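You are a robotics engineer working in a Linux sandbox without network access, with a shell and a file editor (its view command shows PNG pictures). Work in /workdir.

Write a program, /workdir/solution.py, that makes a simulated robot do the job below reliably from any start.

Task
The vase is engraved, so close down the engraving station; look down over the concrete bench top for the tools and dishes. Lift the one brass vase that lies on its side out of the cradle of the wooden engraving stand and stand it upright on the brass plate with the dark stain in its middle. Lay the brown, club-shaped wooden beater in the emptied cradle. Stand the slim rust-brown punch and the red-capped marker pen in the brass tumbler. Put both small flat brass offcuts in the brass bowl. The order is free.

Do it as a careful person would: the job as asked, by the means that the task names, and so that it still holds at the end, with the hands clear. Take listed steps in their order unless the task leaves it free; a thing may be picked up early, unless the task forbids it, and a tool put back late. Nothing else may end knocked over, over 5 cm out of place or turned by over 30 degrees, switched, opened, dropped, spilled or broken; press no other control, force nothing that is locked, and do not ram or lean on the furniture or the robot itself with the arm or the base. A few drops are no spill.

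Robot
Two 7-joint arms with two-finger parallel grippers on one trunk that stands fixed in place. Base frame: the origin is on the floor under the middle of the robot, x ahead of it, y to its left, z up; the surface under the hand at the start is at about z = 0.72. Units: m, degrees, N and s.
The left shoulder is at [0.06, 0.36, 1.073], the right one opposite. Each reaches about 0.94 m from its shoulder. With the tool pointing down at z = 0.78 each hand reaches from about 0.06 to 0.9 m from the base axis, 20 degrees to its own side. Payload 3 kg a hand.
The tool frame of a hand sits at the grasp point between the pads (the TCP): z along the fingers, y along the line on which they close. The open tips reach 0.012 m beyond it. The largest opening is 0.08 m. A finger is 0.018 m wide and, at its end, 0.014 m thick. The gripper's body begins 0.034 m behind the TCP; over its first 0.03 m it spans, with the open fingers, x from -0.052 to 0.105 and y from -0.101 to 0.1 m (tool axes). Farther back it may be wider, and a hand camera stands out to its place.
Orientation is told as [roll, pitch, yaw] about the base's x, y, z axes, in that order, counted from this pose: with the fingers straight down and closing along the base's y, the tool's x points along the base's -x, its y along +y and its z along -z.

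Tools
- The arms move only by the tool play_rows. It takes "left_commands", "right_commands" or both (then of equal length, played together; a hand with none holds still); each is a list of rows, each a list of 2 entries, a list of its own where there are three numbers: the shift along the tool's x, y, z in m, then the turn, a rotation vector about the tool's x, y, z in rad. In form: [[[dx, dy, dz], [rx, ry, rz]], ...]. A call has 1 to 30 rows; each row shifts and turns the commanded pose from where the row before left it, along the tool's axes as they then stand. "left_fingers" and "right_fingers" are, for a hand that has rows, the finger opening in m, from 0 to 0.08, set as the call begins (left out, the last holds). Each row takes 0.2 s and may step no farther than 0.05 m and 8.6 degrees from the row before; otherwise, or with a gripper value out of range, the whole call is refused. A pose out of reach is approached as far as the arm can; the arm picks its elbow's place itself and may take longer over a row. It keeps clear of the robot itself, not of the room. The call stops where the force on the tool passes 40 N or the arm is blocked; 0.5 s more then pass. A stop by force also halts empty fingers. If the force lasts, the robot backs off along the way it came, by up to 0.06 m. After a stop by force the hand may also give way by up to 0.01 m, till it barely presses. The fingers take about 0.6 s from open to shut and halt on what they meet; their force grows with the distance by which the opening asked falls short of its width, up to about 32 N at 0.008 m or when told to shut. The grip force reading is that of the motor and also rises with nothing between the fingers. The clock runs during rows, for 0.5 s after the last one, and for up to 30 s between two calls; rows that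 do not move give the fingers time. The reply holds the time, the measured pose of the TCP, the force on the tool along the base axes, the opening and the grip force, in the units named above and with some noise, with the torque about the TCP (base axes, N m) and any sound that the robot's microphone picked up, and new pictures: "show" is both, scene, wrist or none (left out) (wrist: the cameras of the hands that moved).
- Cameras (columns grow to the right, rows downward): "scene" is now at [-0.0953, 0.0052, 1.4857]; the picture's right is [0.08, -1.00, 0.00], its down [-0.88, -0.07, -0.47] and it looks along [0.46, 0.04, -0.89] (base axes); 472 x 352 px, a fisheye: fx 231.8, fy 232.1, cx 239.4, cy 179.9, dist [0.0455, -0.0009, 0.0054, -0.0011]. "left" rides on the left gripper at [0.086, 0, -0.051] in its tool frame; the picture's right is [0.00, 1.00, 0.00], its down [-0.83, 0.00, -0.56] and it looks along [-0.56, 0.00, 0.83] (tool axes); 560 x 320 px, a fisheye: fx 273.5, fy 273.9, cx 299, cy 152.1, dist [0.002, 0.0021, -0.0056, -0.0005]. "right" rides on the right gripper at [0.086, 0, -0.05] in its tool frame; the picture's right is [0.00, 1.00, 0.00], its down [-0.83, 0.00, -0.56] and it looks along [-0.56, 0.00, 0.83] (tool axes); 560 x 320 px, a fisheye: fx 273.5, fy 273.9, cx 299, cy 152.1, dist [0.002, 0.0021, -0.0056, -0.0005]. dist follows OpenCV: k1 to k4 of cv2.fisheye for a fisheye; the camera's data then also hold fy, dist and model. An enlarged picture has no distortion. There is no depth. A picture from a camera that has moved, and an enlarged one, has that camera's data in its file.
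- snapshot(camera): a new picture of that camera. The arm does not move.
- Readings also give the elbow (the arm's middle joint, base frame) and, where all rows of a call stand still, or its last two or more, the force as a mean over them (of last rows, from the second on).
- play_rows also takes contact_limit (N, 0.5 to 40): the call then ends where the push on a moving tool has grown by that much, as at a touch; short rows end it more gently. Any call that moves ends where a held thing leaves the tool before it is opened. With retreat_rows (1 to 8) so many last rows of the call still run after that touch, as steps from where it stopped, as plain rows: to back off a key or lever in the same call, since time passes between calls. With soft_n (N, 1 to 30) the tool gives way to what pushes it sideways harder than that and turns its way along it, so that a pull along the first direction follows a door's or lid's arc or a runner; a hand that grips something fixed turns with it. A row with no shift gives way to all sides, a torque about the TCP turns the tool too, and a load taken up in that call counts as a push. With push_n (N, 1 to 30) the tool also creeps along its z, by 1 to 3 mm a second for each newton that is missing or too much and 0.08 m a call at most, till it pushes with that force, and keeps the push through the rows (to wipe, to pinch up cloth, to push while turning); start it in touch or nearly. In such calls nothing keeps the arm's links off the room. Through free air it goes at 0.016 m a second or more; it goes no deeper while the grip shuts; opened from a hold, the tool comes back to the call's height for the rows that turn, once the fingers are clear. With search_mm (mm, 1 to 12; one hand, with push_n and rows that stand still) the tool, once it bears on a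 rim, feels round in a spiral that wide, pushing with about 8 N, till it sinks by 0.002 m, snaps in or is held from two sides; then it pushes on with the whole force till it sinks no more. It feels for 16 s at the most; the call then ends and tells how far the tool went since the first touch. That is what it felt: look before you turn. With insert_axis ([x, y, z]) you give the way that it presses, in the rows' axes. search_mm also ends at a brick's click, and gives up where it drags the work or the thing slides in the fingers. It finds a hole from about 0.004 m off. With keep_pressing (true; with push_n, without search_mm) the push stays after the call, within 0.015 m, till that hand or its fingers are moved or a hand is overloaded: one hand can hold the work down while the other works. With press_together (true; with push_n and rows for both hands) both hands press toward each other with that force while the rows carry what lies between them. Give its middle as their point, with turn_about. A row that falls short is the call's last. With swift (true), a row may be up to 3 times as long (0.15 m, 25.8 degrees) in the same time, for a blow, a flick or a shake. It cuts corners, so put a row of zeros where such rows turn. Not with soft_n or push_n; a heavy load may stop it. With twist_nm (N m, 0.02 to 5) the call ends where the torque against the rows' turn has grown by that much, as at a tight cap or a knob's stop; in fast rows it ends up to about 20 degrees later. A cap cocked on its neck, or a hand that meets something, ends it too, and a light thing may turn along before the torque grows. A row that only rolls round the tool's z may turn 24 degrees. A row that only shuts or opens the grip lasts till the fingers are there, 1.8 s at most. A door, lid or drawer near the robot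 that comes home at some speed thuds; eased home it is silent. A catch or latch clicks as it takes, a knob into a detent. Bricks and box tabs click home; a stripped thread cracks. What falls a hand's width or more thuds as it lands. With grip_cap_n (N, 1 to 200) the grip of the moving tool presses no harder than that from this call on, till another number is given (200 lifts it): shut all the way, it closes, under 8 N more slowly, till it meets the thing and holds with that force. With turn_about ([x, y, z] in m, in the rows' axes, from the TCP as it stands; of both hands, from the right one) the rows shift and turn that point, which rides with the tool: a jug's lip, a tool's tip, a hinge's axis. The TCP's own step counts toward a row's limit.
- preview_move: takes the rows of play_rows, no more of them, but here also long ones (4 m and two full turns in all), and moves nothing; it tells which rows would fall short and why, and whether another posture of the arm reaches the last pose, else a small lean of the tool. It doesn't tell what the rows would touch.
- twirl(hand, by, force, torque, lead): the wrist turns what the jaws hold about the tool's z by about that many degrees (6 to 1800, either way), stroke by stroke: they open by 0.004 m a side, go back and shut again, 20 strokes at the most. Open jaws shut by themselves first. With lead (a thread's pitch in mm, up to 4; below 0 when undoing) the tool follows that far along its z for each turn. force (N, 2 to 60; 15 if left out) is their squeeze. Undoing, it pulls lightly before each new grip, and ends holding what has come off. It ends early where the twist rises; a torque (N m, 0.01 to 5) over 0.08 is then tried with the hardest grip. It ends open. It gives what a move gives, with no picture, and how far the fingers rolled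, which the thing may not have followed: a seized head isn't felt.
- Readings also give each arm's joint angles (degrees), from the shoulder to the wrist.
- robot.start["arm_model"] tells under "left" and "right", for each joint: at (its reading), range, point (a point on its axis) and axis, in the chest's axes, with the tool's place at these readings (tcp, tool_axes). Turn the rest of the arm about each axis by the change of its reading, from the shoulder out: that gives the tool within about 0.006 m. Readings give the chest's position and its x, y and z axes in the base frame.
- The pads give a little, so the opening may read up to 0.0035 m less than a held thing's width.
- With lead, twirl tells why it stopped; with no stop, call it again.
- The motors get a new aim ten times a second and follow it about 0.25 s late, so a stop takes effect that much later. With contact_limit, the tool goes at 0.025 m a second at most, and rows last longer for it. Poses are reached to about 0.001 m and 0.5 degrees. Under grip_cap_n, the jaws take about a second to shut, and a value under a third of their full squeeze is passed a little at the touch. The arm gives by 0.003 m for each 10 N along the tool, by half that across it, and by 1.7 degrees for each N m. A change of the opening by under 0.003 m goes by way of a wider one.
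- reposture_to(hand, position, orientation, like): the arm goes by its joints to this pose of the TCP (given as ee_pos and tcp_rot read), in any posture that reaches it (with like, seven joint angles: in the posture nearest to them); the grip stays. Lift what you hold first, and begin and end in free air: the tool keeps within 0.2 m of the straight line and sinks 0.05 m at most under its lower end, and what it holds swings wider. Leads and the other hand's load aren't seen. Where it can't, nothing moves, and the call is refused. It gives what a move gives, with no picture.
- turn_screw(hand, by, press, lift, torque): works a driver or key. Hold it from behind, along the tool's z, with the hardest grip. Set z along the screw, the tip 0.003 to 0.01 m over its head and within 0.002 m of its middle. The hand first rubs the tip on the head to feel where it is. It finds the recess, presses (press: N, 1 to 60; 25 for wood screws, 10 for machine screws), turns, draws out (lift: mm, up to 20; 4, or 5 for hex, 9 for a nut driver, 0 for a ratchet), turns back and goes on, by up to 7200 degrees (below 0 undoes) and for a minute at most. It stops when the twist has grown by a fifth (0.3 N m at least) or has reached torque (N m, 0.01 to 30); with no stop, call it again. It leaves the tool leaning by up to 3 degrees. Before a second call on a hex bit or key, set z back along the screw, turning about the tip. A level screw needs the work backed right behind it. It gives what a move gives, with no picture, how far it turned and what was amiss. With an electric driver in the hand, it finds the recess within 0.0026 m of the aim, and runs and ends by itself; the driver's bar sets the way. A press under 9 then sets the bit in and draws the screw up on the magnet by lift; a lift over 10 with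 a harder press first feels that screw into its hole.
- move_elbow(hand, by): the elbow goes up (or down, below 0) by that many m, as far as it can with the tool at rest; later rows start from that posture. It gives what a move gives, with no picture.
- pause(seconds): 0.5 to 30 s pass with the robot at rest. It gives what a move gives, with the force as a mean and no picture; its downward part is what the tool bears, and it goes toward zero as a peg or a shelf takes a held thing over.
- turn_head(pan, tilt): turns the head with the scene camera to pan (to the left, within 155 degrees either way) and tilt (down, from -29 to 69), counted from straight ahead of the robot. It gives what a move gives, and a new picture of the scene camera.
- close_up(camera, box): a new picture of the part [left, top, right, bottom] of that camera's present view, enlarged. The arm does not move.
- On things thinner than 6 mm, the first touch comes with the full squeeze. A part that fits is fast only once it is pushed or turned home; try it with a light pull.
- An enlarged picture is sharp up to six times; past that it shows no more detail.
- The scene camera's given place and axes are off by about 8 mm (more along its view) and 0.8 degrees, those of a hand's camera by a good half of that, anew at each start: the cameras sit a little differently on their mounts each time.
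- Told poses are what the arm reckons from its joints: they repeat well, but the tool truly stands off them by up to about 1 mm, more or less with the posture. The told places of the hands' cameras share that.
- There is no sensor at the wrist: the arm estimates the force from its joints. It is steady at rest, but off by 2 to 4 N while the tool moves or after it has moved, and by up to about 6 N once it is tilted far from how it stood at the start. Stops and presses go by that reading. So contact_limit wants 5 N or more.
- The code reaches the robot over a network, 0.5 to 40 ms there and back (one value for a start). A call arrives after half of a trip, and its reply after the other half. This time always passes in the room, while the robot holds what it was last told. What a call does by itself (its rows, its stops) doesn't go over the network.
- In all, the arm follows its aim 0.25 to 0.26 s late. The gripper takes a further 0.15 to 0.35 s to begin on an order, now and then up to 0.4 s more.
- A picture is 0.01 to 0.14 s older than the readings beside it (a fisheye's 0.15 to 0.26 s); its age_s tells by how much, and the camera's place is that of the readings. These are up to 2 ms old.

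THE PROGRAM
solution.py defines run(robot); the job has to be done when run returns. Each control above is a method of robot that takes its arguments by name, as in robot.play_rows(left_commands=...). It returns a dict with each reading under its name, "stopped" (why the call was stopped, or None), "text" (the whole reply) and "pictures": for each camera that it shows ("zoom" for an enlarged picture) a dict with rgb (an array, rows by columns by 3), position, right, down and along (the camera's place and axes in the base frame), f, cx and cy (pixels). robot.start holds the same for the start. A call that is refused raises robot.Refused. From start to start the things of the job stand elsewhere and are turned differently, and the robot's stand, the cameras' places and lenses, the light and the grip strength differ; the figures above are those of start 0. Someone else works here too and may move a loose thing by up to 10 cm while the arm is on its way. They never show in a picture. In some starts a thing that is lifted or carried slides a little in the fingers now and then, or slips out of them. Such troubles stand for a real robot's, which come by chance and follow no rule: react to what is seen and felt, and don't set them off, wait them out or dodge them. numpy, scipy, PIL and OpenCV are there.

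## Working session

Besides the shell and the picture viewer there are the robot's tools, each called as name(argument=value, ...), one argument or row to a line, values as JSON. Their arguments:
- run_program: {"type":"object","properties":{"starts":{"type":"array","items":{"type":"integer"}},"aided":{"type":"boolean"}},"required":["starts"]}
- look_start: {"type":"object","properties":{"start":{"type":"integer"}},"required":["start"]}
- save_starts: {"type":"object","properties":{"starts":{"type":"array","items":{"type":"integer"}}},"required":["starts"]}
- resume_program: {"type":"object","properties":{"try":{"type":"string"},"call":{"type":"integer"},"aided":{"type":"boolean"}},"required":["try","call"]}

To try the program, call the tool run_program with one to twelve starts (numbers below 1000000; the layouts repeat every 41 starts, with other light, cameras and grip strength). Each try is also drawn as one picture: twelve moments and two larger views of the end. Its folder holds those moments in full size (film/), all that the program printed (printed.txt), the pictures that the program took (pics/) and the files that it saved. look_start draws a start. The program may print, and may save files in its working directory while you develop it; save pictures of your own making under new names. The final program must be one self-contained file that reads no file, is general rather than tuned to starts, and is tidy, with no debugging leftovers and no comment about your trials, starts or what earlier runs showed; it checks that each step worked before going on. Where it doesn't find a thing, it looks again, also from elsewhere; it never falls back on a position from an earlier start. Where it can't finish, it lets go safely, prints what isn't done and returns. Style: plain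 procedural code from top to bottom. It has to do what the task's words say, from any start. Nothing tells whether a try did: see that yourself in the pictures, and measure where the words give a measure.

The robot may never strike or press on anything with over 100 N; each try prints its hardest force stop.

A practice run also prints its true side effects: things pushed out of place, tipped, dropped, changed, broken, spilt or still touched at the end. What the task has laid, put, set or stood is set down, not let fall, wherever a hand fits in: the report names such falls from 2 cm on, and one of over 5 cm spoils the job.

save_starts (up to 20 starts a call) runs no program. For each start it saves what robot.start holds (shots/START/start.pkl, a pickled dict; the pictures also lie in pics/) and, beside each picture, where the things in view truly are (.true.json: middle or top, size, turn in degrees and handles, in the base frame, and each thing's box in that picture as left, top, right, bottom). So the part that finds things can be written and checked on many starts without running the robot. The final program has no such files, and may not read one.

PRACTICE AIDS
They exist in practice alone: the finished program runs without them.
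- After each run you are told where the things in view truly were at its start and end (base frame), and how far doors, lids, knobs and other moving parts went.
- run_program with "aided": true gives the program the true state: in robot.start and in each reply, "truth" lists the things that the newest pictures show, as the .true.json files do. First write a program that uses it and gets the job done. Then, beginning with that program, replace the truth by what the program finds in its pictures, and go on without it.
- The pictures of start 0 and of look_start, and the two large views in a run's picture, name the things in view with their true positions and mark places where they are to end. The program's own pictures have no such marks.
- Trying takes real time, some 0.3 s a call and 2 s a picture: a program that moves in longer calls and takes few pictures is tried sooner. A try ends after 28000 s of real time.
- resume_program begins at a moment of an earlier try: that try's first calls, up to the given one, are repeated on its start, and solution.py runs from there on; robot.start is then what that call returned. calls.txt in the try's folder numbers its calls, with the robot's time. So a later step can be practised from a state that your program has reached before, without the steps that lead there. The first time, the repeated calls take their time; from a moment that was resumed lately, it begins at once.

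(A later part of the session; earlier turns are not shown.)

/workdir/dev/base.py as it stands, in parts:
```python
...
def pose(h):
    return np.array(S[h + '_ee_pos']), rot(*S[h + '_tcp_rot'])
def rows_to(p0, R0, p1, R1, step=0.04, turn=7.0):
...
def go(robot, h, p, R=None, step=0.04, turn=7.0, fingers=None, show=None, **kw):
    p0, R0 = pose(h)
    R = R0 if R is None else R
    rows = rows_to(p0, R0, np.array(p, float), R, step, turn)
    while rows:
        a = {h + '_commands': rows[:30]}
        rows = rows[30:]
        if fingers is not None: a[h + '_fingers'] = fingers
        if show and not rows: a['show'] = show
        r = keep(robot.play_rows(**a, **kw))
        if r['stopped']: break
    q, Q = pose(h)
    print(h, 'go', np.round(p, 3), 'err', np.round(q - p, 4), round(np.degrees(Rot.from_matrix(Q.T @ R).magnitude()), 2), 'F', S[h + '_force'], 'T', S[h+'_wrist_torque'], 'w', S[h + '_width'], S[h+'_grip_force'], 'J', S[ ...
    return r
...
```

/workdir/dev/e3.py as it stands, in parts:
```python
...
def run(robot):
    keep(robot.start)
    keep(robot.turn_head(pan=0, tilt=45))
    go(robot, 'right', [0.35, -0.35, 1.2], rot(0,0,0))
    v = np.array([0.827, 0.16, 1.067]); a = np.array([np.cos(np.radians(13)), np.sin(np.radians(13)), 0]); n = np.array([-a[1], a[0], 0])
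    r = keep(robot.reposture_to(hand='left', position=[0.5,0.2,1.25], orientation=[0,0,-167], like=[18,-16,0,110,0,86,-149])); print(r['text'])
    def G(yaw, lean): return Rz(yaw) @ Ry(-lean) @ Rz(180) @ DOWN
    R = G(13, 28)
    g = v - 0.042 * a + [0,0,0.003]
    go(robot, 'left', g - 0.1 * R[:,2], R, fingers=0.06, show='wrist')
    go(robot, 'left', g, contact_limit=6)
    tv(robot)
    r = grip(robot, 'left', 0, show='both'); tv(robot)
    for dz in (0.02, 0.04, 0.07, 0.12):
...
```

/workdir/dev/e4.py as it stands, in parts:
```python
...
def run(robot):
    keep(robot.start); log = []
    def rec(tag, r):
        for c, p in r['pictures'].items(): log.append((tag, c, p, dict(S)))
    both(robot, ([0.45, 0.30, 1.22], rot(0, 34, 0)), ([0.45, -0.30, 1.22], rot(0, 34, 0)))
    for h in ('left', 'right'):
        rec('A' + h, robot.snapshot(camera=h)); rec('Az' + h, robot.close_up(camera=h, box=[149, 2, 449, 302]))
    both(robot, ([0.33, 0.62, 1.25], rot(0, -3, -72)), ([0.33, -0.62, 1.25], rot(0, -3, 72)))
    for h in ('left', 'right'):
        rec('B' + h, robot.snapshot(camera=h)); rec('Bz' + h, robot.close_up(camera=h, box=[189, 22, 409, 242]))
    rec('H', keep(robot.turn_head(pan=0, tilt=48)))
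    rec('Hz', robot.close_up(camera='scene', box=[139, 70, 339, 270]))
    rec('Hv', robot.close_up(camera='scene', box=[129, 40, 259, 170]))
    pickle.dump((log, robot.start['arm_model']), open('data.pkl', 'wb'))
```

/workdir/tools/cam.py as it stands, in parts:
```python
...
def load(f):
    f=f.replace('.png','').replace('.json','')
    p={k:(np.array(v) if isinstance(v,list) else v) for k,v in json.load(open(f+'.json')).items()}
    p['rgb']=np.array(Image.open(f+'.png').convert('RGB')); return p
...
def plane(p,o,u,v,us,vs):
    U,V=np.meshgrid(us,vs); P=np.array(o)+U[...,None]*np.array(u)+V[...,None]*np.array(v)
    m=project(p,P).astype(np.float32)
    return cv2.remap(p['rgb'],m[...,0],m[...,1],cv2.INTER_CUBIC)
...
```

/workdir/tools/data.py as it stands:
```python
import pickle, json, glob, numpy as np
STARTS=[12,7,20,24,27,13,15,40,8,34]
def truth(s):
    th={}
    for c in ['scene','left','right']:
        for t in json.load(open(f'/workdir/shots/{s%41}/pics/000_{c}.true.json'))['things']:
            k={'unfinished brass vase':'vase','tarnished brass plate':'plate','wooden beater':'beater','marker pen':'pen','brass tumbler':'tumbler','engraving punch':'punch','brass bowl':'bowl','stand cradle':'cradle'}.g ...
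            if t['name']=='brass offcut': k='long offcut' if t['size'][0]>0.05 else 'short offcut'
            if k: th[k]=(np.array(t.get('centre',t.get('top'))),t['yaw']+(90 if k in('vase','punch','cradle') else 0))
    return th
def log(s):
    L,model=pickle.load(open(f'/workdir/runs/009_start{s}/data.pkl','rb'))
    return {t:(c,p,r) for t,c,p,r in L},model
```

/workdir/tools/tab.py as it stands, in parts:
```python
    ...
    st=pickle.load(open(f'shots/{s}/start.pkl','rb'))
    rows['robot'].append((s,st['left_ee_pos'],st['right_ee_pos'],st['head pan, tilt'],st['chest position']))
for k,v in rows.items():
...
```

View /tmp/a.png

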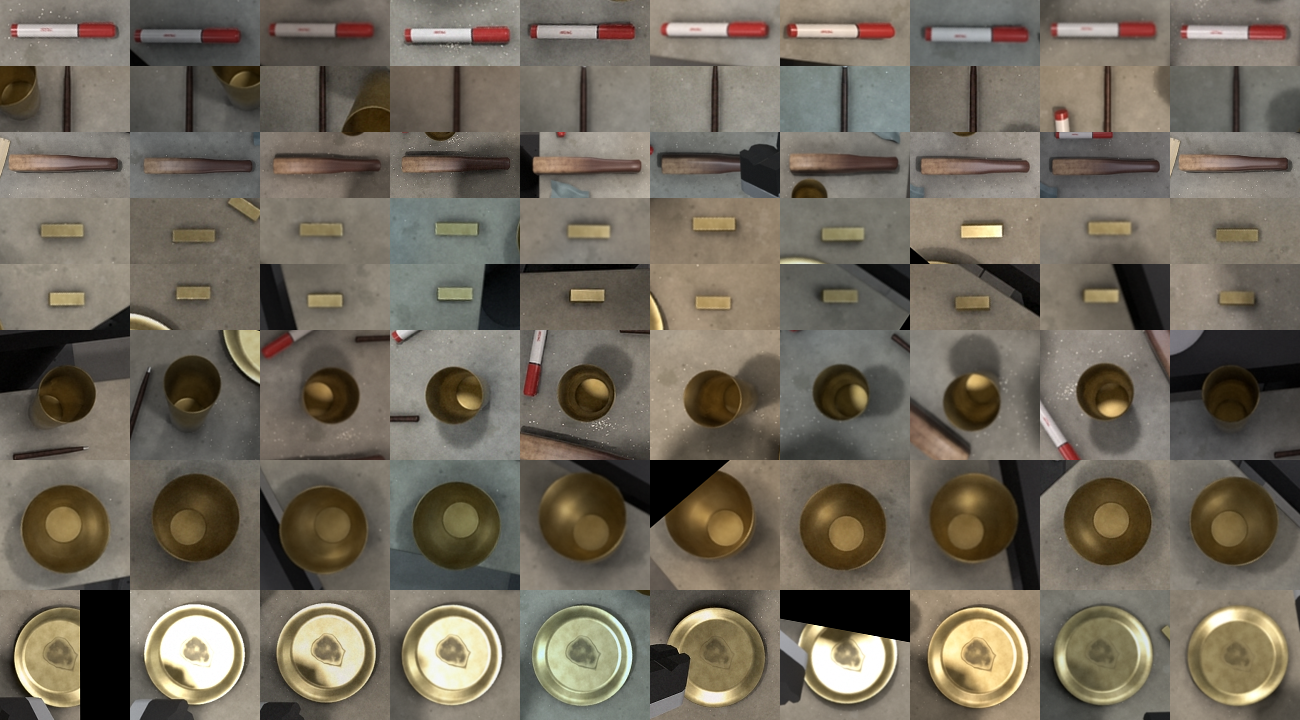

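```bash
cd /workdir; mkdir -p src; sed -i "s/k in('vase','punch','cradle')/k in('vase','cradle')/" tools/data.py
cat > tools/lib.py <<'E'
import glob, sys
sys.path.insert(0,'/workdir/tools')
for _f in sorted(glob.glob('/workdir/src/*.py')): exec(compile(open(_f).read(),_f,'exec'))
import data, pickle, time, json
from PIL import Image
np.set_printoptions(precision=3,suppress=True,linewidth=200)
E
cat > src/1_head.py <<'E'
"""Close down the engraving station."""
import itertools

import cv2
import numpy as np
from scipy.optimize import least_squares
from scipy.spatial.transform import Rotation

SIDE = {'left': 1, 'right': -1}
UP = np.array([0.0, 0.0, 1.0])
BENCH = 0.72

now = {}
arms = {}
mounts = {}
concrete = {}
E
cat > src/2_arm.py <<'E'


# ---------------------------------------------------------------- kinematics

def turned(axes, angles):
    return Rotation.from_euler(axes, angles, degrees=True).as_matrix()


def tool_axes(yaw, roll, pitch):
    """Tool axes as columns. Roll tilts the closing line; pitch turns about it and lifts the camera."""
    return turned('ZXY', np.stack(np.broadcast_arrays(yaw, roll, pitch + 180.0), -1))


def read_arms(start):
    """Keep each arm's joint axes in the base frame."""
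    chest, axes = np.array(start['chest position']), np.array(start['chest axes'])
    for hand, model in start['arm_model'].items():
        axis = np.array(model['axis']) @ axes
        axis /= np.linalg.norm(axis, axis=1, keepdims=True)
        arms[hand] = dict(
            at=np.array(model['at']), range=np.array(model['range']), axis=axis,
            cross=np.array([np.cross(np.eye(3), a) for a in axis]),
            point=np.array(model['point']) @ axes + chest, tcp=np.array(model['tcp']) @ axes + chest,
            tool=Rotation.from_matrix((np.array(model['tool_axes']) @ axes).T).as_matrix())


def forward(hand, q):
    """TCP, tool axes, joint axes and joint points for rows of joint angles."""
    arm = arms[hand]
    angle = np.radians(np.atleast_2d(q) - arm['at'])[:, :, None, None]
    turns = np.eye(3) + np.sin(angle) * arm['cross'] + (1 - np.cos(angle)) * (arm['cross'] @ arm['cross'])
    R, p, axes, points = np.tile(np.eye(3), (len(angle), 1, 1)), 0.0, [], []
    for j in range(7):
        axes.append(R @ arm['axis'][j])
        points.append(R @ arm['point'][j] + p)
        R = R @ turns[:, j]
        p = points[j] - R @ arm['point'][j]
    return R @ arm['tcp'] + p, R @ arm['tool'], np.stack(axes, 1), np.stack(points, 1)


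def grid(xs, ys, zs):
    return np.array(list(itertools.product(xs, ys, zs)), float)


def box_points(low, high, step):
    """Points on the faces of a box."""
    points = grid(*[np.linspace(a, b, int(np.ceil((b - a) / step)) + 1) for a, b in zip(low, high)])
    return points[(np.isclose(points, low) | np.isclose(points, high)).any(1)]


def hand_balls(opening):
    """The gripper as balls (x, y, z, radius) in the tool frame."""
    half = opening / 2
    parts = [(box_points([-0.014, -0.095, -0.096], [0.014, 0.095, -0.042], 0.018), 0.008),
             (box_points([-0.046, -0.012, -0.078], [-0.034, 0.012, -0.052], 0.014), 0.006),
             (box_points([0.080, -0.010, -0.076], [0.103, 0.010, -0.055], 0.012), 0.006),
             (grid([0.035, 0.06], [0], [-0.08]), 0.016),
             (grid([-0.005, 0.005], [-half - 0.007, half + 0.007], [0.005, -0.004]), 0.007),
             (grid([-0.005, 0.005], [-half - 0.016, half + 0.016], [-0.017, -0.028]), 0.009),
             (grid([0], [0], [-0.14, -0.175]), 0.047),
             (grid([-0.045, 0.045], [-0.045, 0.045], [-0.125]), 0.022)]
    return np.vstack([np.c_[points, np.full(len(points), radius)] for points, radius in parts])


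def placed(balls, p, R):
    """Balls of a frame, in the base frame, for each pose of that frame."""
    centres = balls[:, :3] @ np.swapaxes(R, -1, -2) + p[..., None, :]
    return np.concatenate([centres, np.broadcast_to(balls[:, 3:], centres.shape[:-1] + (1,))], -1)


def link_balls(hand, q):
    """The arm from the shoulder to the wrist as balls, for rows of joint angles."""
    p, R, axes, points = forward(hand, q)
    shoulder, elbow, wrist = points[:, 1], points[:, 3], points[:, 5]
    balls = [(shoulder + (elbow - shoulder) * t, r) for t, r in ((0.25, 0.09), (0.5, 0.08), (0.75, 0.085), (1, 0.11))]
    balls += [(elbow + (wrist - elbow) * t, 0.075) for t in (0.25, 0.45, 0.65, 0.85)]
    balls += [(wrist + axes[:, 5] * side + (elbow - wrist) * t, 0.055) for side in (-0.07, 0.07) for t in (0, 0.25)]
    balls += [(wrist, 0.062), (p - 0.21 * R[:, :, 2], 0.055), (p - 0.245 * R[:, :, 2], 0.055)]
    return np.stack([np.c_[centre, np.full(len(p), r)] for centre, r in balls], 1)


def column_balls(hand):
    """The fixed column under a shoulder."""
    return np.array([[*(arms[hand]['point'][0] - drop * UP), r]
                     for drop, r in ((0, 0.115), (0.1, 0.1), (0.19, 0.085), (0.28, 0.1))])


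def joints(hand):
    return np.array(now[hand + '_joint angles'])


def pose(hand):
    return np.array(now[hand + '_ee_pos']), turned('xyz', now[hand + '_tcp_rot']) @ tool_axes(0, 0, 0)


def body_balls(hand):
    """One whole arm with its gripper, as it stands."""
    return np.vstack([column_balls(hand), link_balls(hand, joints(hand))[0],
                      placed(hand_balls(now[hand + '_width']), *pose(hand))])
E
cat > src/3_cam.py <<'E'


# ------------------------------------------------------------------- cameras

def camera_frame(view, fix=None):
    """Place and axes (rows: right, down, along) of a view, with its mount's error taken out."""
    fix = mounts.get(view['camera'], np.zeros(6)) if fix is None else fix
    axes = np.array([view['right'], view['down'], view['along']])
    return view['position'] + fix[:3] @ axes, Rotation.from_rotvec(fix[3:]).as_matrix() @ axes


def project(view, points):
    """Pixels of base-frame points; what is behind the camera lands far outside the picture."""
    eye, axes = camera_frame(view)
    x, y, z = np.moveaxis((points - eye) @ axes.T, -1, 0)
    if 'dist' in view:
        r = np.maximum(np.hypot(x, y), 1e-9)
        angle = np.minimum(np.arctan2(r, z), 1.5)
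        scale = angle * np.polyval([*view['dist'][::-1], 1], angle ** 2) / r
    else:
        scale = 1 / np.maximum(z, 0.01)
    return np.stack([view['cx'] + view['f'] * x * scale, view['cy'] + view.get('fy', view['f']) * y * scale], -1)


def make_view(picture, camera):
    """A picture with its log colours and a mask of the pixels that the robot does not cover."""
    view = dict(picture, camera=camera)
    view['log'] = np.log(picture['rgb'].astype(np.float32) + 10)
    view['free'] = np.ones(picture['rgb'].shape[:2], np.uint8)
    eye, axes = camera_frame(view)
    balls = np.vstack([body_balls(hand) for hand in SIDE])
    balls = balls[(balls[:, :3] - eye) @ axes[2] > balls[:, 3] + 0.03]
    sight = balls[:, :3] - eye
    across = np.cross(sight, axes[1])
    around = np.linspace(0, 2 * np.pi, 12, endpoint=False)[:, None, None]
    rims = balls[:, :3] + (balls[:, 3:] + 0.003) * (
        np.cos(around) * unit(across) + np.sin(around) * unit(np.cross(sight, across)))
    for rim in np.swapaxes(project(view, rims), 0, 1):
        cv2.fillConvexPoly(view['free'], np.clip(rim, -9999, 9999).astype(np.int32), 0)
    return view


def unit(v):
    return v / np.linalg.norm(v, axis=-1, keepdims=True)


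def plane_points(origin, axes, half, step):
    """A grid of points on the plane of the first two axes; columns follow the first, rows the second."""
    u, v = (np.arange(-round(h / step), round(h / step) + 1) * step for h in half)
    return origin + u[None, :, None] * axes[:, 0] + v[:, None, None] * axes[:, 1]


def rectify(view, points):
    """The view's log colours at a grid of points, and where it sees them."""
    pixels = project(view, points).astype(np.float32)
    seen = cv2.remap(view['free'], pixels, None, cv2.INTER_NEAREST)
    return cv2.remap(view['log'], pixels, None, cv2.INTER_LINEAR, borderMode=cv2.BORDER_REPLICATE), seen > 0


def blur(image, sigma):
    return cv2.GaussianBlur(image, (0, 0), sigma)


def shared_spots(views, points):
    """Pairs of bench points at which two views show the same spot of texture."""
    size, slack = 16, 22
    layers = []
    for view in views:
        colours, seen = rectify(view, points)
        grey = colours.mean(2)
        whole = cv2.erode(seen.astype(np.uint8), np.ones((2 * size + 9,) * 2), borderValue=0)
        layers.append((np.clip(blur(grey, 1) - blur(grey, 5), -0.04, 0.04), whole))
    edge = size + slack
    cells = list(itertools.product(*(range(edge, n - edge, 20) for n in points.shape[:2])))
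    across, down = points[0, 1] - points[0, 0], points[1, 0] - points[0, 0]
    pairs = []
    for i, j in itertools.combinations(range(len(views)), 2):
        spots = []
        for r, c in cells:
            if not (layers[i][1][r, c] and layers[j][1][r, c]):
                continue
            fit = cv2.matchTemplate(layers[j][0][r - edge:r + edge + 1, c - edge:c + edge + 1],
                                    layers[i][0][r - size:r + size + 1, c - size:c + size + 1], cv2.TM_CCOEFF_NORMED)
            row, column = np.unravel_index(fit.argmax(), fit.shape)
            rivals = cv2.circle(fit.copy(), (int(column), int(row)), 5, -1, -1)
            if fit.max() > max(0.45, rivals.max() + 0.12) and 0 < min(row, column) and max(row, column) < 2 * slack:
                du = column + crest(*fit[row, column - 1:column + 2]) - slack
                dv = row + crest(*fit[row - 1:row + 2, column]) - slack
                spots.append((points[r, c], points[r, c] + du * across + dv * down))
        if spots:
            pairs.append((views[i], views[j], np.array(spots)))
    return pairs


def crest(before, top, after):
    """Where the parabola through three samples peaks, from the middle one."""
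    return 0.5 * (before - after) / min(before - 2 * top + after, -1e-9)


def calibrate(views):
    """Find the cameras' mount errors by making all views agree on the bench's texture."""
    cameras = sorted({view['camera'] for view in views})
    pairs = shared_spots(views, plane_points(np.array([0.48, 0, BENCH]), np.eye(3), (0.32, 0.75), 0.0015))
    spread = np.tile([0.005] * 3 + [0.008] * 3, len(cameras))

    def on_bench(view, spots, fixes):
        eye, axes = camera_frame(view)
        rays = (spots - eye) @ axes.T
        eye, axes = camera_frame(view, fixes[cameras.index(view['camera'])])
        rays = rays @ axes
        return (eye + rays * (BENCH - eye[2]) / rays[:, 2:])[:, :2]

    def misfit(x):
        fixes = (x * spread).reshape(-1, 6)
        gaps = [(on_bench(a, s[:, 0], fixes) - on_bench(b, s[:, 1], fixes)).ravel() for a, b, s in pairs]
        return np.concatenate(gaps + [x * 0.0006]) / 0.0006

    x = least_squares(misfit, np.zeros(len(spread)), loss='soft_l1').x
    x = least_squares(misfit, x, loss='cauchy').x
    agreeing = (np.abs(misfit(x)[:-len(x)]) < 2).sum() // 2
    mounts.update(zip(cameras, (x * spread).reshape(-1, 6)))
    return agreeing, pairs
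E
cat > /tmp/c.py <<'E'
exec(open('/workdir/tools/lib.py').read())
def views_of(s):
    L,model=data.log(s)
    st=pickle.load(open(f'/workdir/shots/{s}/start.pkl','rb')); read_arms(st); mounts.clear(); V={}
    for tag,(c,p,r) in L.items():
        now.update(r); V[tag]=make_view(p,'left' if 'left' in tag else 'right' if 'right' in tag else 'scene')
    return V
if __name__=='__main__':
  for s in data.STARTS:
    V=views_of(s); t=time.time()
    n,pairs=calibrate([V[k] for k in ['Azleft','Azright','Bzleft','Bzright','Hz']])
    print(s,n,[len(p[2]) for p in pairs],round(time.time()-t,1),*[np.round(v*1000).astype(int) for v in mounts.values()])
  ims=[]
  for k in ['Aleft','Bright','H']:
    im=V[k]['rgb'].copy(); im[V[k]['free']==0,2]=255; ims.append(im[:320])
  Image.fromarray(np.hstack(ims)).save('/tmp/a.png')
E
cp /tmp/c.py tools/cal.py; python3 tools/cal.py
```

```text
12 1092 [23, 193, 45, 157, 31, 229, 156, 67, 166, 180] 0.4 [-2 -1  0 -3  3 -5] [-1 -2  3  8  0  6] [  3  -5 -24   3  12  -1]
7 1198 [24, 199, 39, 163, 45, 247, 188, 71, 169, 198] 0.4 [ 1  6  7  1 -2 -2] [  0   7   6  -4 -10   6] [-1  1  0  2 -9  5]
20 1280 [50, 188, 56, 153, 65, 254, 177, 85, 186, 214] 0.4 [ 1 -3 -5  2 -8  0] [-6  5  0 -5  1  1] [ 9 -2  7 10 10 -5]
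24 1155 [38, 180, 53, 157, 50, 207, 164, 90, 176, 181] 0.4 [-3 -2  5  3  5  0] [-3 -2  6  3  2 -1] [ 6 -3  0  6 18  3]
27 1318 [29, 187, 50, 134, 58, 286, 221, 94, 165, 245] 0.4 [ 3  3  5 -5  1 -1] [ 1 -2  4  8  2  1] [ 0 -2 11  5 12 -3]
13 913 [25, 154, 30, 166, 50, 198, 137, 64, 136, 140] 0.4 [ 1 -3  1 -4  2 -3] [ 2 -2  2 -4 -6 -3] [ -3   1  13   1 -16  15]
15 1474 [48, 202, 68, 162, 59, 278, 215, 118, 203, 263] 0.4 [-7  0 -3 -4 -5  2] [-1 -5 -3  5 -5 18] [ 7 -1 -7  4  1 -1]
40 1387 [28, 198, 55, 161, 54, 274, 213, 101, 182, 255] 0.4 [-4  1  5 -9  3 -2] [-4 -7  3  4  5 -3] [12  3  4 -4 -5  1]
8 1094 [36, 178, 53, 139, 52, 182, 127, 86, 178, 143] 0.4 [-1 -2  4  2  3 -5] [ 7  0  2 -2  2 -7] [  6  -2  -2 -10  -3   6]
34 1347 [36, 208, 69, 168, 58, 258, 181, 103, 183, 226] 0.4 [-9 -1 -2 -5 -3 10] [-1  0  8  0  1  9] [  5   1 -12   2   2 -11]
```

View /tmp/a.png

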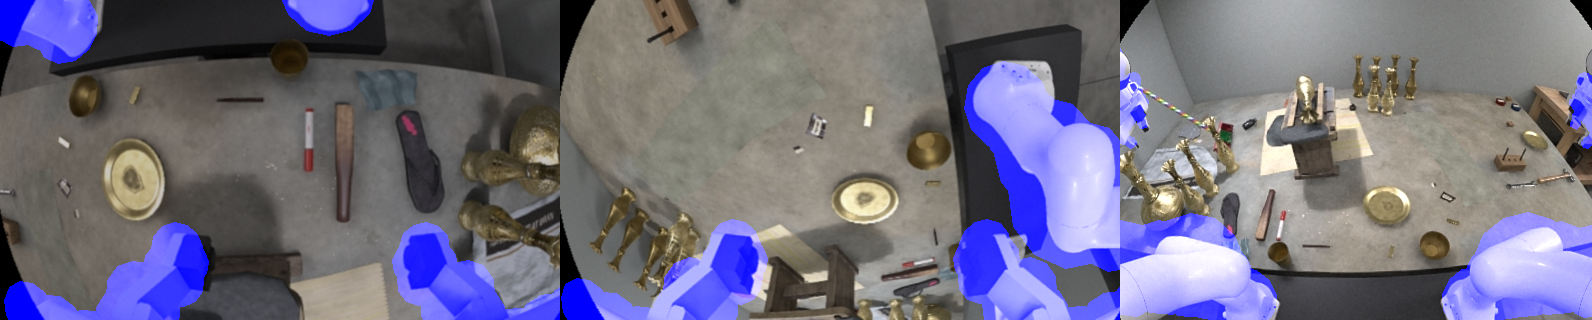

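```bash
cd /workdir; cat > /tmp/m.py <<'E'
import sys; sys.path.insert(0,'/workdir/tools')
from cam import *; import data
p=load('/workdir/runs/005_start0/pics/018_zoom'); T=data.truth(0); out=[]
def crop(n,z,hv):
    c,y=T[n]; u=np.array([np.cos(np.radians(y)),np.sin(np.radians(y)),0]); v=np.array([-u[1],u[0],0]); c=np.r_[c[:2],z]
    us=np.arange(-.14,.14,.00025); vs=np.arange(-hv,hv,.00025); return grid(plane(p,c,u,v,us,vs),us,vs,0.01)
Image.fromarray(np.vstack([crop('punch',.725,.016),crop('pen',.729,.02),crop('beater',.738,.03)])).save('/tmp/a.png')
E
python3 /tmp/m.py
```

```text
(no output)
```

View /tmp/a.png

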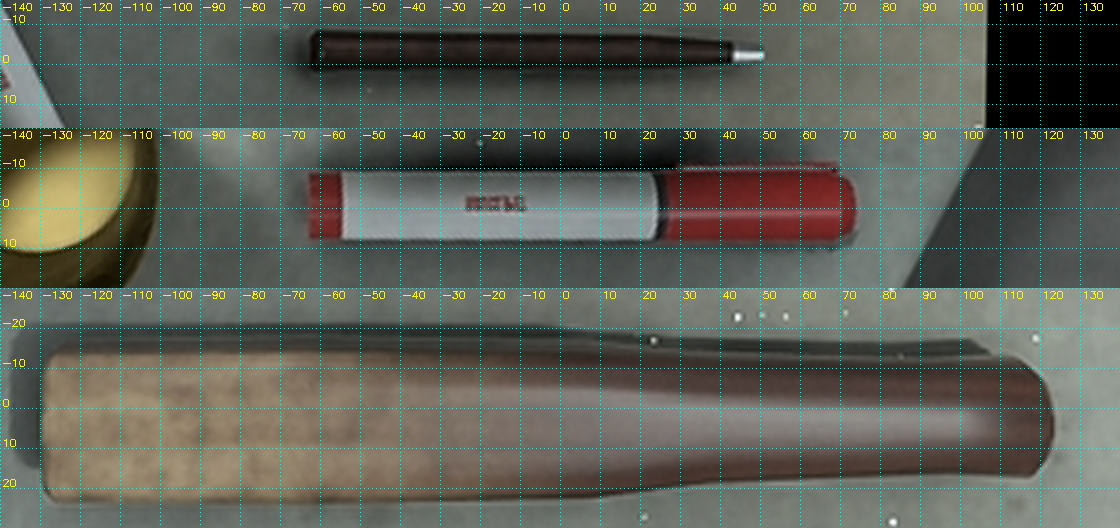

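```bash
cd /workdir
cat > src/4_find.py <<'E'


# ------------------------------------------------------ the things' shapes

def spindle(*sections):
    """Convex pieces of a round thing along its x axis, from (x, radius, colour up to the next section) in mm."""
    around = np.linspace(0, 2 * np.pi, 16, endpoint=False)
    rings = [np.c_[np.full(16, x), r * np.cos(around), r * np.sin(around)] / 1000 for x, r, _ in sections]
    return [(np.vstack(rings[i:i + 2]), sections[i][2]) for i in range(len(rings) - 1)]


def dish(*sections):
    """A brass dish from (depth under the rim, radius) in mm."""
    around = np.linspace(0, 2 * np.pi, 48, endpoint=False)
    return [(np.vstack([np.c_[r * np.cos(around), r * np.sin(around), np.full(48, -depth)]
                        for depth, r in sections]) / 1000, 'brass')]


def strip(length):
    return [(grid([-length / 2, length / 2], [-0.008, 0.008], [-0.006, 0.002]), 'brass')]


# Each thing: its pieces, the height of its origin over the bench, and after how many degrees it looks the same.
SHAPES = {
    'plate': (dish((0, 99), (3, 99), (20, 76)), 0.020, 0),
    'bowl': (dish((0, 57), (15, 54), (30, 47), (42, 37), (50, 26)), 0.050, 0),
    'tumbler': (dish((0, 37), (95, 28)), 0.095, 0),
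    'pen': (spindle((-67.5, 8.3, 'red'), (-59, 8.3, 'white'), (21, 9, 'red'), (63, 9, 'red'), (67.5, 6, '')),
            0.009, 360),
    'beater': (spindle((-125, 18, 'wood'), (0, 18, 'wood'), (40, 15.5, 'wood'), (118, 14.5, 'wood'), (125, 8, '')),
               0.016, 360),
    'punch': (spindle((-57.5, 5, 'dark'), (25, 5, 'dark'), (49, 2.7, ''), (57.5, 1.5, '')), 0.005, 360),
    'long offcut': (strip(0.055), 0.006, 180),
    'short offcut': (strip(0.045), 0.006, 180),
    'vase': (spindle(*[(x, r, 'brass') for x, r in (
        (-151, 34), (-135, 20), (-115, 15), (-88, 13), (-68, 17), (-48, 14.5), (-30, 16.5), (0, 22.5), (40, 37),
        (65, 41), (88, 37), (118, 25), (140, 33), (151, 37))]), 0.039, 360),
}


# ------------------------------------------------------------ finding things

def ramp(x, low, high):
    return np.clip((x - low) / (high - low), 0, 1)


def colour_map(colour, colours, camera, step):
    """How well each cell fits a colour, judged against the concrete as this camera shows it."""
    relative = colours - concrete[camera]
    light, red, yellow = relative.mean(2), relative[..., 0] - relative[..., 1], relative[..., 1] - relative[..., 2]
    if colour == 'brass':
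        glint = ramp(colours[..., 1], np.log(235), np.log(260))
        return np.maximum(ramp(yellow - np.maximum(red - 0.1, 0), 0.08, 0.24), 0.8 * glint)
    if colour == 'red':
        return ramp(red, 0.4, 0.8)
    if colour == 'wood':
        return ramp(red, 0.04, 0.15) * ramp(yellow - red, 0.2, 0.05) * ramp(red, 0.8, 0.55)
    disc = cv2.getStructuringElement(cv2.MORPH_ELLIPSE, (int(0.014 / step) * 2 + 1,) * 2)
    if colour == 'white':
        return ramp(cv2.morphologyEx(relative[..., 2].copy(), cv2.MORPH_TOPHAT, disc), 0.15, 0.45)
    return ramp(cv2.morphologyEx(light, cv2.MORPH_BLACKHAT, disc), 0.3, 0.7) * ramp(yellow, 0.4, 0.2)


def edge_field(image):
    """Edges as complex numbers: the squared gradient, so that their sign does not matter."""
    gradient = cv2.Sobel(image, cv2.CV_32F, 1, 0, scale=1 / 8) + 1j * cv2.Sobel(image, cv2.CV_32F, 0, 1, scale=1 / 8)
    return (np.atleast_3d(gradient) ** 2).sum(2)


def outline(name, origin, axes, angle, eye, step):
    """Masks of a thing, by colour, as an eye sees it against its own plane; with no eye, from straight above."""
    pieces = [(points @ turned('z', angle).T, colour) for points, colour in SHAPES[name][0]]
    if eye is not None:
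        eye = (eye - origin) @ axes
        pieces = [(eye + (points - eye) * eye[2] / (eye[2] - points[:, 2:]), colour) for points, colour in pieces]
    half = np.ceil((np.abs(np.vstack([points for points, _ in pieces])[:, :2]).max(0) + 0.012) / step).astype(int)
    masks = {}
    for points, colour in pieces:
        mask = masks.setdefault(colour, np.zeros((2 * half[::-1] + 1) * 4, np.uint8))
        corners = np.round(((points[:, :2] / step + half) * 4 + 1.5) * 16).astype(np.int32)
        cv2.fillConvexPoly(mask, cv2.convexHull(corners), 255, shift=4)
    return {colour: cv2.resize(mask, 2 * half + 1, interpolation=cv2.INTER_AREA).astype(np.float32) / 255
            for colour, mask in masks.items()}


def correlate(image, kernel):
    return cv2.filter2D(np.float32(image), -1, np.float32(kernel), borderType=cv2.BORDER_CONSTANT)


def match(name, views, origin, axes, half, step, angles, exact):
    """How well the thing's outline and colours fit the views, for each angle and place on a plane."""
    extent = max(np.abs(points[:, :2]).max() for points, _ in SHAPES[name][0])
    border = round((extent + 0.035) / step)
    points = plane_points(origin, axes, [h + border * step for h in half], step)
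    inner = np.s_[border:-border, border:-border]
    total = np.zeros((len(angles),) + points[inner].shape[:2], np.float32)
    shown = np.zeros_like(total)
    for view in views:
        colours, seen = rectify(view, points)
        eye = camera_frame(view)[0]
        if seen[inner].mean() < 0.02 and seen.mean() < 0.1:
            continue
        sharpness = max(0.8, 0.7 * np.linalg.norm(eye - origin) / view['f'] / step)
        smooth = blur(colours, sharpness)
        edges = edge_field(smooth + 1.5 * (smooth - smooth.mean(2, keepdims=True)))
        edges = seen * edges / (np.abs(edges) + (0.07 / sharpness) ** 2)
        maps = {}
        for k, angle in enumerate(angles):
            masks = outline(name, origin, axes, angle, eye if exact else None, step)
            whole = np.minimum(sum(masks.values()), 1)
            rim = edge_field(blur(whole, 0.6))
            rim /= np.sqrt(np.abs(rim)) + 1e-6
            rim /= np.abs(rim).sum()
            around = ramp(blur(whole, 0.004 / step), 0.02, 0.1) * (cv2.dilate(whole, None) < 0.1)
            fit = correlate(edges.real, rim.real) + correlate(edges.imag, rim.imag)
            masks.pop('', None)
            for colour, mask in masks.items():
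                if colour not in maps:
                    maps[colour] = seen * colour_map(colour, colours, view['camera'], step)
                fit += correlate(maps[colour], mask / mask.sum() - around / around.sum()) / len(masks)
            total[k] += fit[inner] / 2
            shown[k] += correlate(seen, np.abs(rim))[inner]
    return total / np.maximum(shown + 0.05, 0.6), points[inner]


def refine(name, views, origin, axes, angle):
    """The best fit close to a rough one, as (score, place, angle)."""
    angles = angle + np.arange(-6.0, 7, 2) if SHAPES[name][2] else np.zeros(1)
    step = 0.0015 if name in ('vase', 'beater', 'plate') else 0.001
    scores, points = match(name, views, origin, axes, (0.012, 0.012), step, angles, True)
    best = np.unravel_index(scores.argmax(), scores.shape)
    shift = np.zeros(3)
    for i, size in enumerate(scores.shape):
        if 0 < best[i] < size - 1:
            shift[i] = crest(*scores[best[:i] + (slice(best[i] - 1, best[i] + 2),) + best[i + 1:]])
    place = points[best[1:]] + step * (shift[2] * axes[:, 0] + shift[1] * axes[:, 1])
    return float(scores[best]), place, angles[best[0]] + 2 * shift[0]


def search(name, views, origin, half, axes=np.eye(3), angles=None, taken=None, tries=3):
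    """The best fit of a thing in a part of a plane; taken tells which places need no look."""
    if angles is None:
        angles = np.arange(0, SHAPES[name][2], 6 if name in ('vase', 'beater') else 10) if SHAPES[name][2] else [0]
    step = 0.004 if name in ('vase', 'beater', 'plate') else 0.0025
    scores, points = match(name, views, origin, axes, half, step, angles, max(half) < 0.2)
    if taken is not None:
        scores[:, taken(points)] = -1
    fits = []
    for _ in range(tries):
        k, row, column = np.unravel_index(scores.argmax(), scores.shape)
        if fits and scores.max() < 0.7 * first:
            break
        first = first if fits else scores.max()
        fits.append(refine(name, views, points[row, column], axes, angles[k]))
        alike = np.abs((np.asarray(angles) - angles[k] + 180) % 360 - 180) < 90
        scores[alike[:, None, None] & (np.linalg.norm(points - points[row, column], axis=2) < 0.03)] = -1
    return max(fits, key=lambda fit: fit[0])


def learn_concrete(views):
    """Note the bench's colour in each camera."""
    points = plane_points(np.array([0.45, 0, BENCH]), np.eye(3), (0.15, 0.4), 0.005)
    for camera in {view['camera'] for view in views}:
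        shown = [rectify(view, points) for view in views if view['camera'] == camera]
        concrete[camera] = np.median(np.vstack([colours[seen] for colours, seen in shown]), 0)
E
cat > tools/find1.py <<'E'
exec(open('/workdir/tools/cal.py').read().split("if __name__")[0])
names=sys.argv[1].split(',') if len(sys.argv)>1 else ['plate','bowl','tumbler','pen','beater','punch','long offcut','short offcut']
for s in data.STARTS:
    V=views_of(s); T=data.truth(s); Z=[V[k] for k in ['Azleft','Azright','Bzleft','Bzright','Hz']]
    calibrate(Z); learn_concrete(Z); out=[]; t=time.time()
    for n in names:
        sc,p,a=search(n,[V[k] for k in ['Azleft','Azright','Hz']],np.array([0.45,0,BENCH+SHAPES[n][1]]),(0.3,0.72))
        per=SHAPES[n][2]; da=(a-T[n][1]+per/2)%per-per/2 if per else 0
        e=(p-T[n][0])[:2]*1000
        out.append('%s %.2f %4.1f %4.1f %2.0f'%(n[:4],sc,*e,da))
    print(s,' | '.join(out),round(time.time()-t),flush=True)
E
python3 tools/find1.py
```

```text
12 plat 0.85 -2.6 -0.4  0 | bowl 0.91 -1.6 -1.8  0 | tumb 0.75 -1.8 -0.1  0 | pen 0.76 -0.6 -0.9 -0 | beat 0.71 -1.5  1.7  1 | punc 0.58 271.5 265.5 83 | long 0.69 -1.0 -1.8 -0 | shor 0.70 -1.7 -1.6 -1 15
7 plat 0.69 -1.6  2.6  0 | bowl 0.81  0.6  5.2  0 | tumb 0.73 -0.2  1.6  0 | pen 0.77 -0.5 -0.3 -0 | beat 0.76 -4.2 -1.6  0 | punc 0.83  0.2 -0.1  0 | long 0.70 -0.6  4.3  0 | shor 0.70 -0.6  4.1  1 16
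20 plat 0.77 -0.7  0.3  0 | bowl 0.91 -0.3 -1.6  0 | tumb 0.79  0.1  0.2  0 | pen 0.77 -1.7  0.1  1 | beat 0.66  1.0 -0.9 -0 | punc 0.82 -0.8 -0.1  0 | long 0.73  0.4 -1.3 -0 | shor 0.71 -0.5 -1.2 -1 17
24 plat 0.77 -0.1  0.2  0 | bowl 0.93  1.7 -1.0  0 | tumb 0.78 -0.1 -1.0  0 | pen 0.73 -0.9 -0.5 -0 | beat 0.67  1.3 -1.1 -1 | punc 0.86 -0.2 -0.9  1 | long 0.71  2.3 -0.6  1 | shor 0.70  0.5 -1.3 -0 19
27 plat 0.81 -3.5  0.7  0 | bowl 0.90 -1.4  0.6  0 | tumb 0.81 -1.3 -1.1  0 | pen 0.79 -0.9 -0.1  0 | beat 0.64 -0.2 -2.5 -1 | punc 0.81 -1.5 -0.6 -0 | long 0.71 -1.1  1.8  1 | shor 0.68 -1.1 -0.1  1 18
13 plat 0.77 -1.8  0.5  0 | bowl 0.97 -1.1 -3.3  0 | tumb 0.75 -0.7  0.0  0 | pen 0.78 -1.7  0.5 -0 | beat 0.74  0.3  0.5  0 | punc 0.86 -1.4  0.0  0 | long 0.66 -1.2 -2.0 -0 | shor 0.69 -0.9 -0.6  0 20
15 plat 0.73 -1.5 -0.4  0 | bowl 0.90  0.2 -0.4  0 | tumb 0.84 -1.2  0.4  0 | pen 0.77 -2.5  0.7  0 | beat 0.64 -0.4  3.0 -0 | punc 0.81 -1.6  9.7 180 | long 0.69 -0.8  0.1 -0 | shor 0.72  0.2 -0.2  1 18
40 plat 0.76 -1.3 -1.6  0 | bowl 0.87 -0.4 -1.4  0 | tumb 0.69 -0.6 -0.3  0 | pen 0.77 -0.2 -2.6 -0 | beat 0.70 -1.0  0.0  1 | punc 0.81 -0.9  7.8 180 | long 0.69 -0.1 -1.1 -0 | shor 0.70 -0.3 -1.9  1 18
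8 plat 0.74 -2.1 -0.4  0 | bowl 0.92 -0.8 -1.3  0 | tumb 0.89 -0.4 -0.3  0 | pen 0.76 -0.1 -1.9  1 | beat 0.72  1.7  0.9 -0 | punc 0.79 -1.3 -0.1  0 | long 0.74 -0.7 -1.4 -0 | shor 0.73 -0.2 -0.5  1 21
34 plat 0.77 -0.9  0.8  0 | bowl 0.89  1.7  0.2  0 | tumb 0.74 -1.8 -2.9  0 | pen 0.77 -1.5 -0.7 -0 | beat 0.72 -0.2 -1.0  0 | punc 0.82 -1.2 -1.9  0 | long 0.74  1.4  1.3  0 | shor 0.73  0.8 -0.6  0 20
```

```bash
cd /workdir; cat > /tmp/c2.py <<'E'
exec(open('/workdir/tools/cal.py').read().split("if __name__")[0])
def calib(views,pairs,pv,zf,sig=0.0006,off=0,fs=0):
    cameras = sorted({view['camera'] for view in views}); n=len(cameras)*6
    spread = np.r_[np.tile([0.005] * 3 + [0.008] * 3, len(cameras)), np.tile([pv]*3+[pv*1.5]*3,len(views)), zf, [fs]*3]
    idx={id(v):i for i,v in enumerate(views)}
    def on_bench(view, spots, x):
        eye, axes = camera_frame(view,np.zeros(6)); rays = (spots - eye) @ axes.T
        rays=rays*[1+x[-3+cameras.index(view['camera'])]]*1 if False else rays
        k=cameras.index(view['camera']); i=idx[id(view)]
        rays=rays*np.array([1+x[len(x)-3+k]]*2+[1])
        eye, axes = camera_frame(view, x[6*k:6*k+6]+x[n+6*i:n+6*i+6]); rays = rays @ axes
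        return (eye + rays * (BENCH+x[-4] - eye[2]) / rays[:, 2:])[:, :2]
    def gaps(x): return [(on_bench(a, s[:, 0], x*spread) - on_bench(b, s[:, 1], x*spread)) for a, b, s in pairs]
    def misfit(x): return np.concatenate([g.ravel() for g in gaps(x)] + [x * sig]) / sig
    x = least_squares(misfit, np.zeros(len(spread)), loss='soft_l1').x
    x = least_squares(misfit, x, loss='cauchy').x
    return x*spread,[round(float(np.median(np.abs(g))*1000),2) for g in gaps(x)]
for s in [7,12,27,34,13]:
    V=views_of(s); Z=[V[k] for k in ['Azleft','Azright','Bzleft','Bzright','Hz']]
    pairs = shared_spots(Z, plane_points(np.array([0.48, 0, BENCH]), np.eye(3), (0.32, 0.75), 0.0015))
    for pv,zf,fs in [(0,0,0),(0,0.003,0),(0,0,0.005),(0.0006,0,0)]:
        x,r=calib(Z,pairs,pv,zf,fs=fs); print(s,pv,zf,fs,np.round(x[:12]*1000,1),np.round(x[-4:]*1000,1),np.mean(r).round(2))
E
python3 /tmp/c2.py
```

```text
7 0 0 0 [  0.8   5.5   7.4   1.4  -2.4  -2.4   0.3   7.4   6.4  -4.  -10.3   5.8] [0. 0. 0. 0.] 0.31
7 0 0.003 0 [  4.5   7.   -7.5   3.1  -2.3  -2.3  -3.1   8.9  -8.3  -2.1 -10.1   6. ] [7.8 0.  0.  0. ] 0.27
7 0 0 0.005 [ 0.9  4.8  5.5  2.4 -2.1 -2.2  1.   5.1 -0.1 -0.3 -9.7  5.8] [  0.   -4.1 -11.7   1. ] 0.27
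7 0.0006 0 0 [-298.2    0.   590.5   -0.     0.    -0.   299.6    0.   588.3   -0.    -0.     0. ] [0. 0. 0. 0.] 0.0
12 0 0 0 [-1.6 -1.3 -0.2 -3.5  2.8 -5.4 -0.7 -2.5  3.2  8.1  0.1  5.6] [0. 0. 0. 0.] 0.3
12 0 0.003 0 [-4.7 -2.5 12.3 -4.9  2.8 -5.4  2.3 -3.5 15.3  6.4  0.1  5.6] [-6.4  0.   0.   0. ] 0.26
12 0 0 0.005 [-1.7 -1.1  0.4 -3.8  2.7 -5.5 -0.9 -1.3  6.7  6.3  0.   5.6] [ 0.   1.4  6.  -1.5] 0.27
12 0.0006 0 0 [-304.3    0.   590.6   -0.     0.    -0.   296.9    0.   588.4    0.     0.     0. ] [0. 0. 0. 0.] 0.0
27 0 0 0 [ 2.7  3.2  4.7 -4.8  0.7 -0.9  1.2 -1.6  4.2  7.7  2.5  1. ] [0. 0. 0. 0.] 0.25
27 0 0.003 0 [ 2.3  3.1  6.1 -5.   0.6 -0.9  1.5 -1.7  5.6  7.5  2.5  1. ] [-0.7  0.   0.   0. ] 0.25
27 0 0 0.005 [ 2.6  3.   3.7 -4.4  0.7 -1.   1.2 -1.8  3.8  7.9  2.5  1.1] [ 0.  -1.7 -0.7 -2.7] 0.25
27 0.0006 0 0 [-298.     0.   588.4   -0.    -0.    -0.   300.4    0.   588.9    0.     0.    -0. ] [0. 0. 0. 0.] 0.0
34 0 0 0 [-8.6 -0.7 -1.7 -5.5 -2.9  9.6 -1.1  0.2  8.3  0.1  1.5  9.1] [0. 0. 0. 0.] 0.23
34 0 0.003 0 [-7.  -0.2 -7.4 -4.8 -2.6  9.7 -2.6  0.7  2.6  0.8  1.4  9.2] [2.9 0.  0.  0. ] 0.22
34 0 0 0.005 [-8.6 -1.6 -4.1 -4.1 -2.6  9.8 -1.1 -0.4  7.   0.9  1.4  9.1] [ 0.  -4.3 -2.6  3.3] 0.22
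34 0.0006 0 0 [-300.5    0.   589.8   -0.    -0.     0.   297.7    0.   588.    -0.     0.     0. ] [0. 0. 0. 0.] 0.0
13 0 0 0 [ 1.1 -3.1  0.9 -4.5  2.  -3.1  2.4 -2.4  1.8 -4.5 -5.8 -3.1] [0. 0. 0. 0.] 0.32
13 0 0.003 0 [-2.  -4.3 14.8 -6.5  2.2 -3.1  5.9 -3.7 15.5 -6.3 -5.6 -3.2] [-7.4  0.   0.   0. ] 0.27
13 0 0 0.005 [ 1.2 -2.3  3.2 -5.8  1.9 -3.1  2.1 -1.3  5.5 -6.3 -6.  -3.2] [0.  4.3 6.8 1.3] 0.29
13 0.0006 0 0 [-302.7    0.   589.2   -0.     0.    -0.   299.4    0.   586.5    0.     0.    -0. ] [0. 0. 0. 0.] 0.0
```

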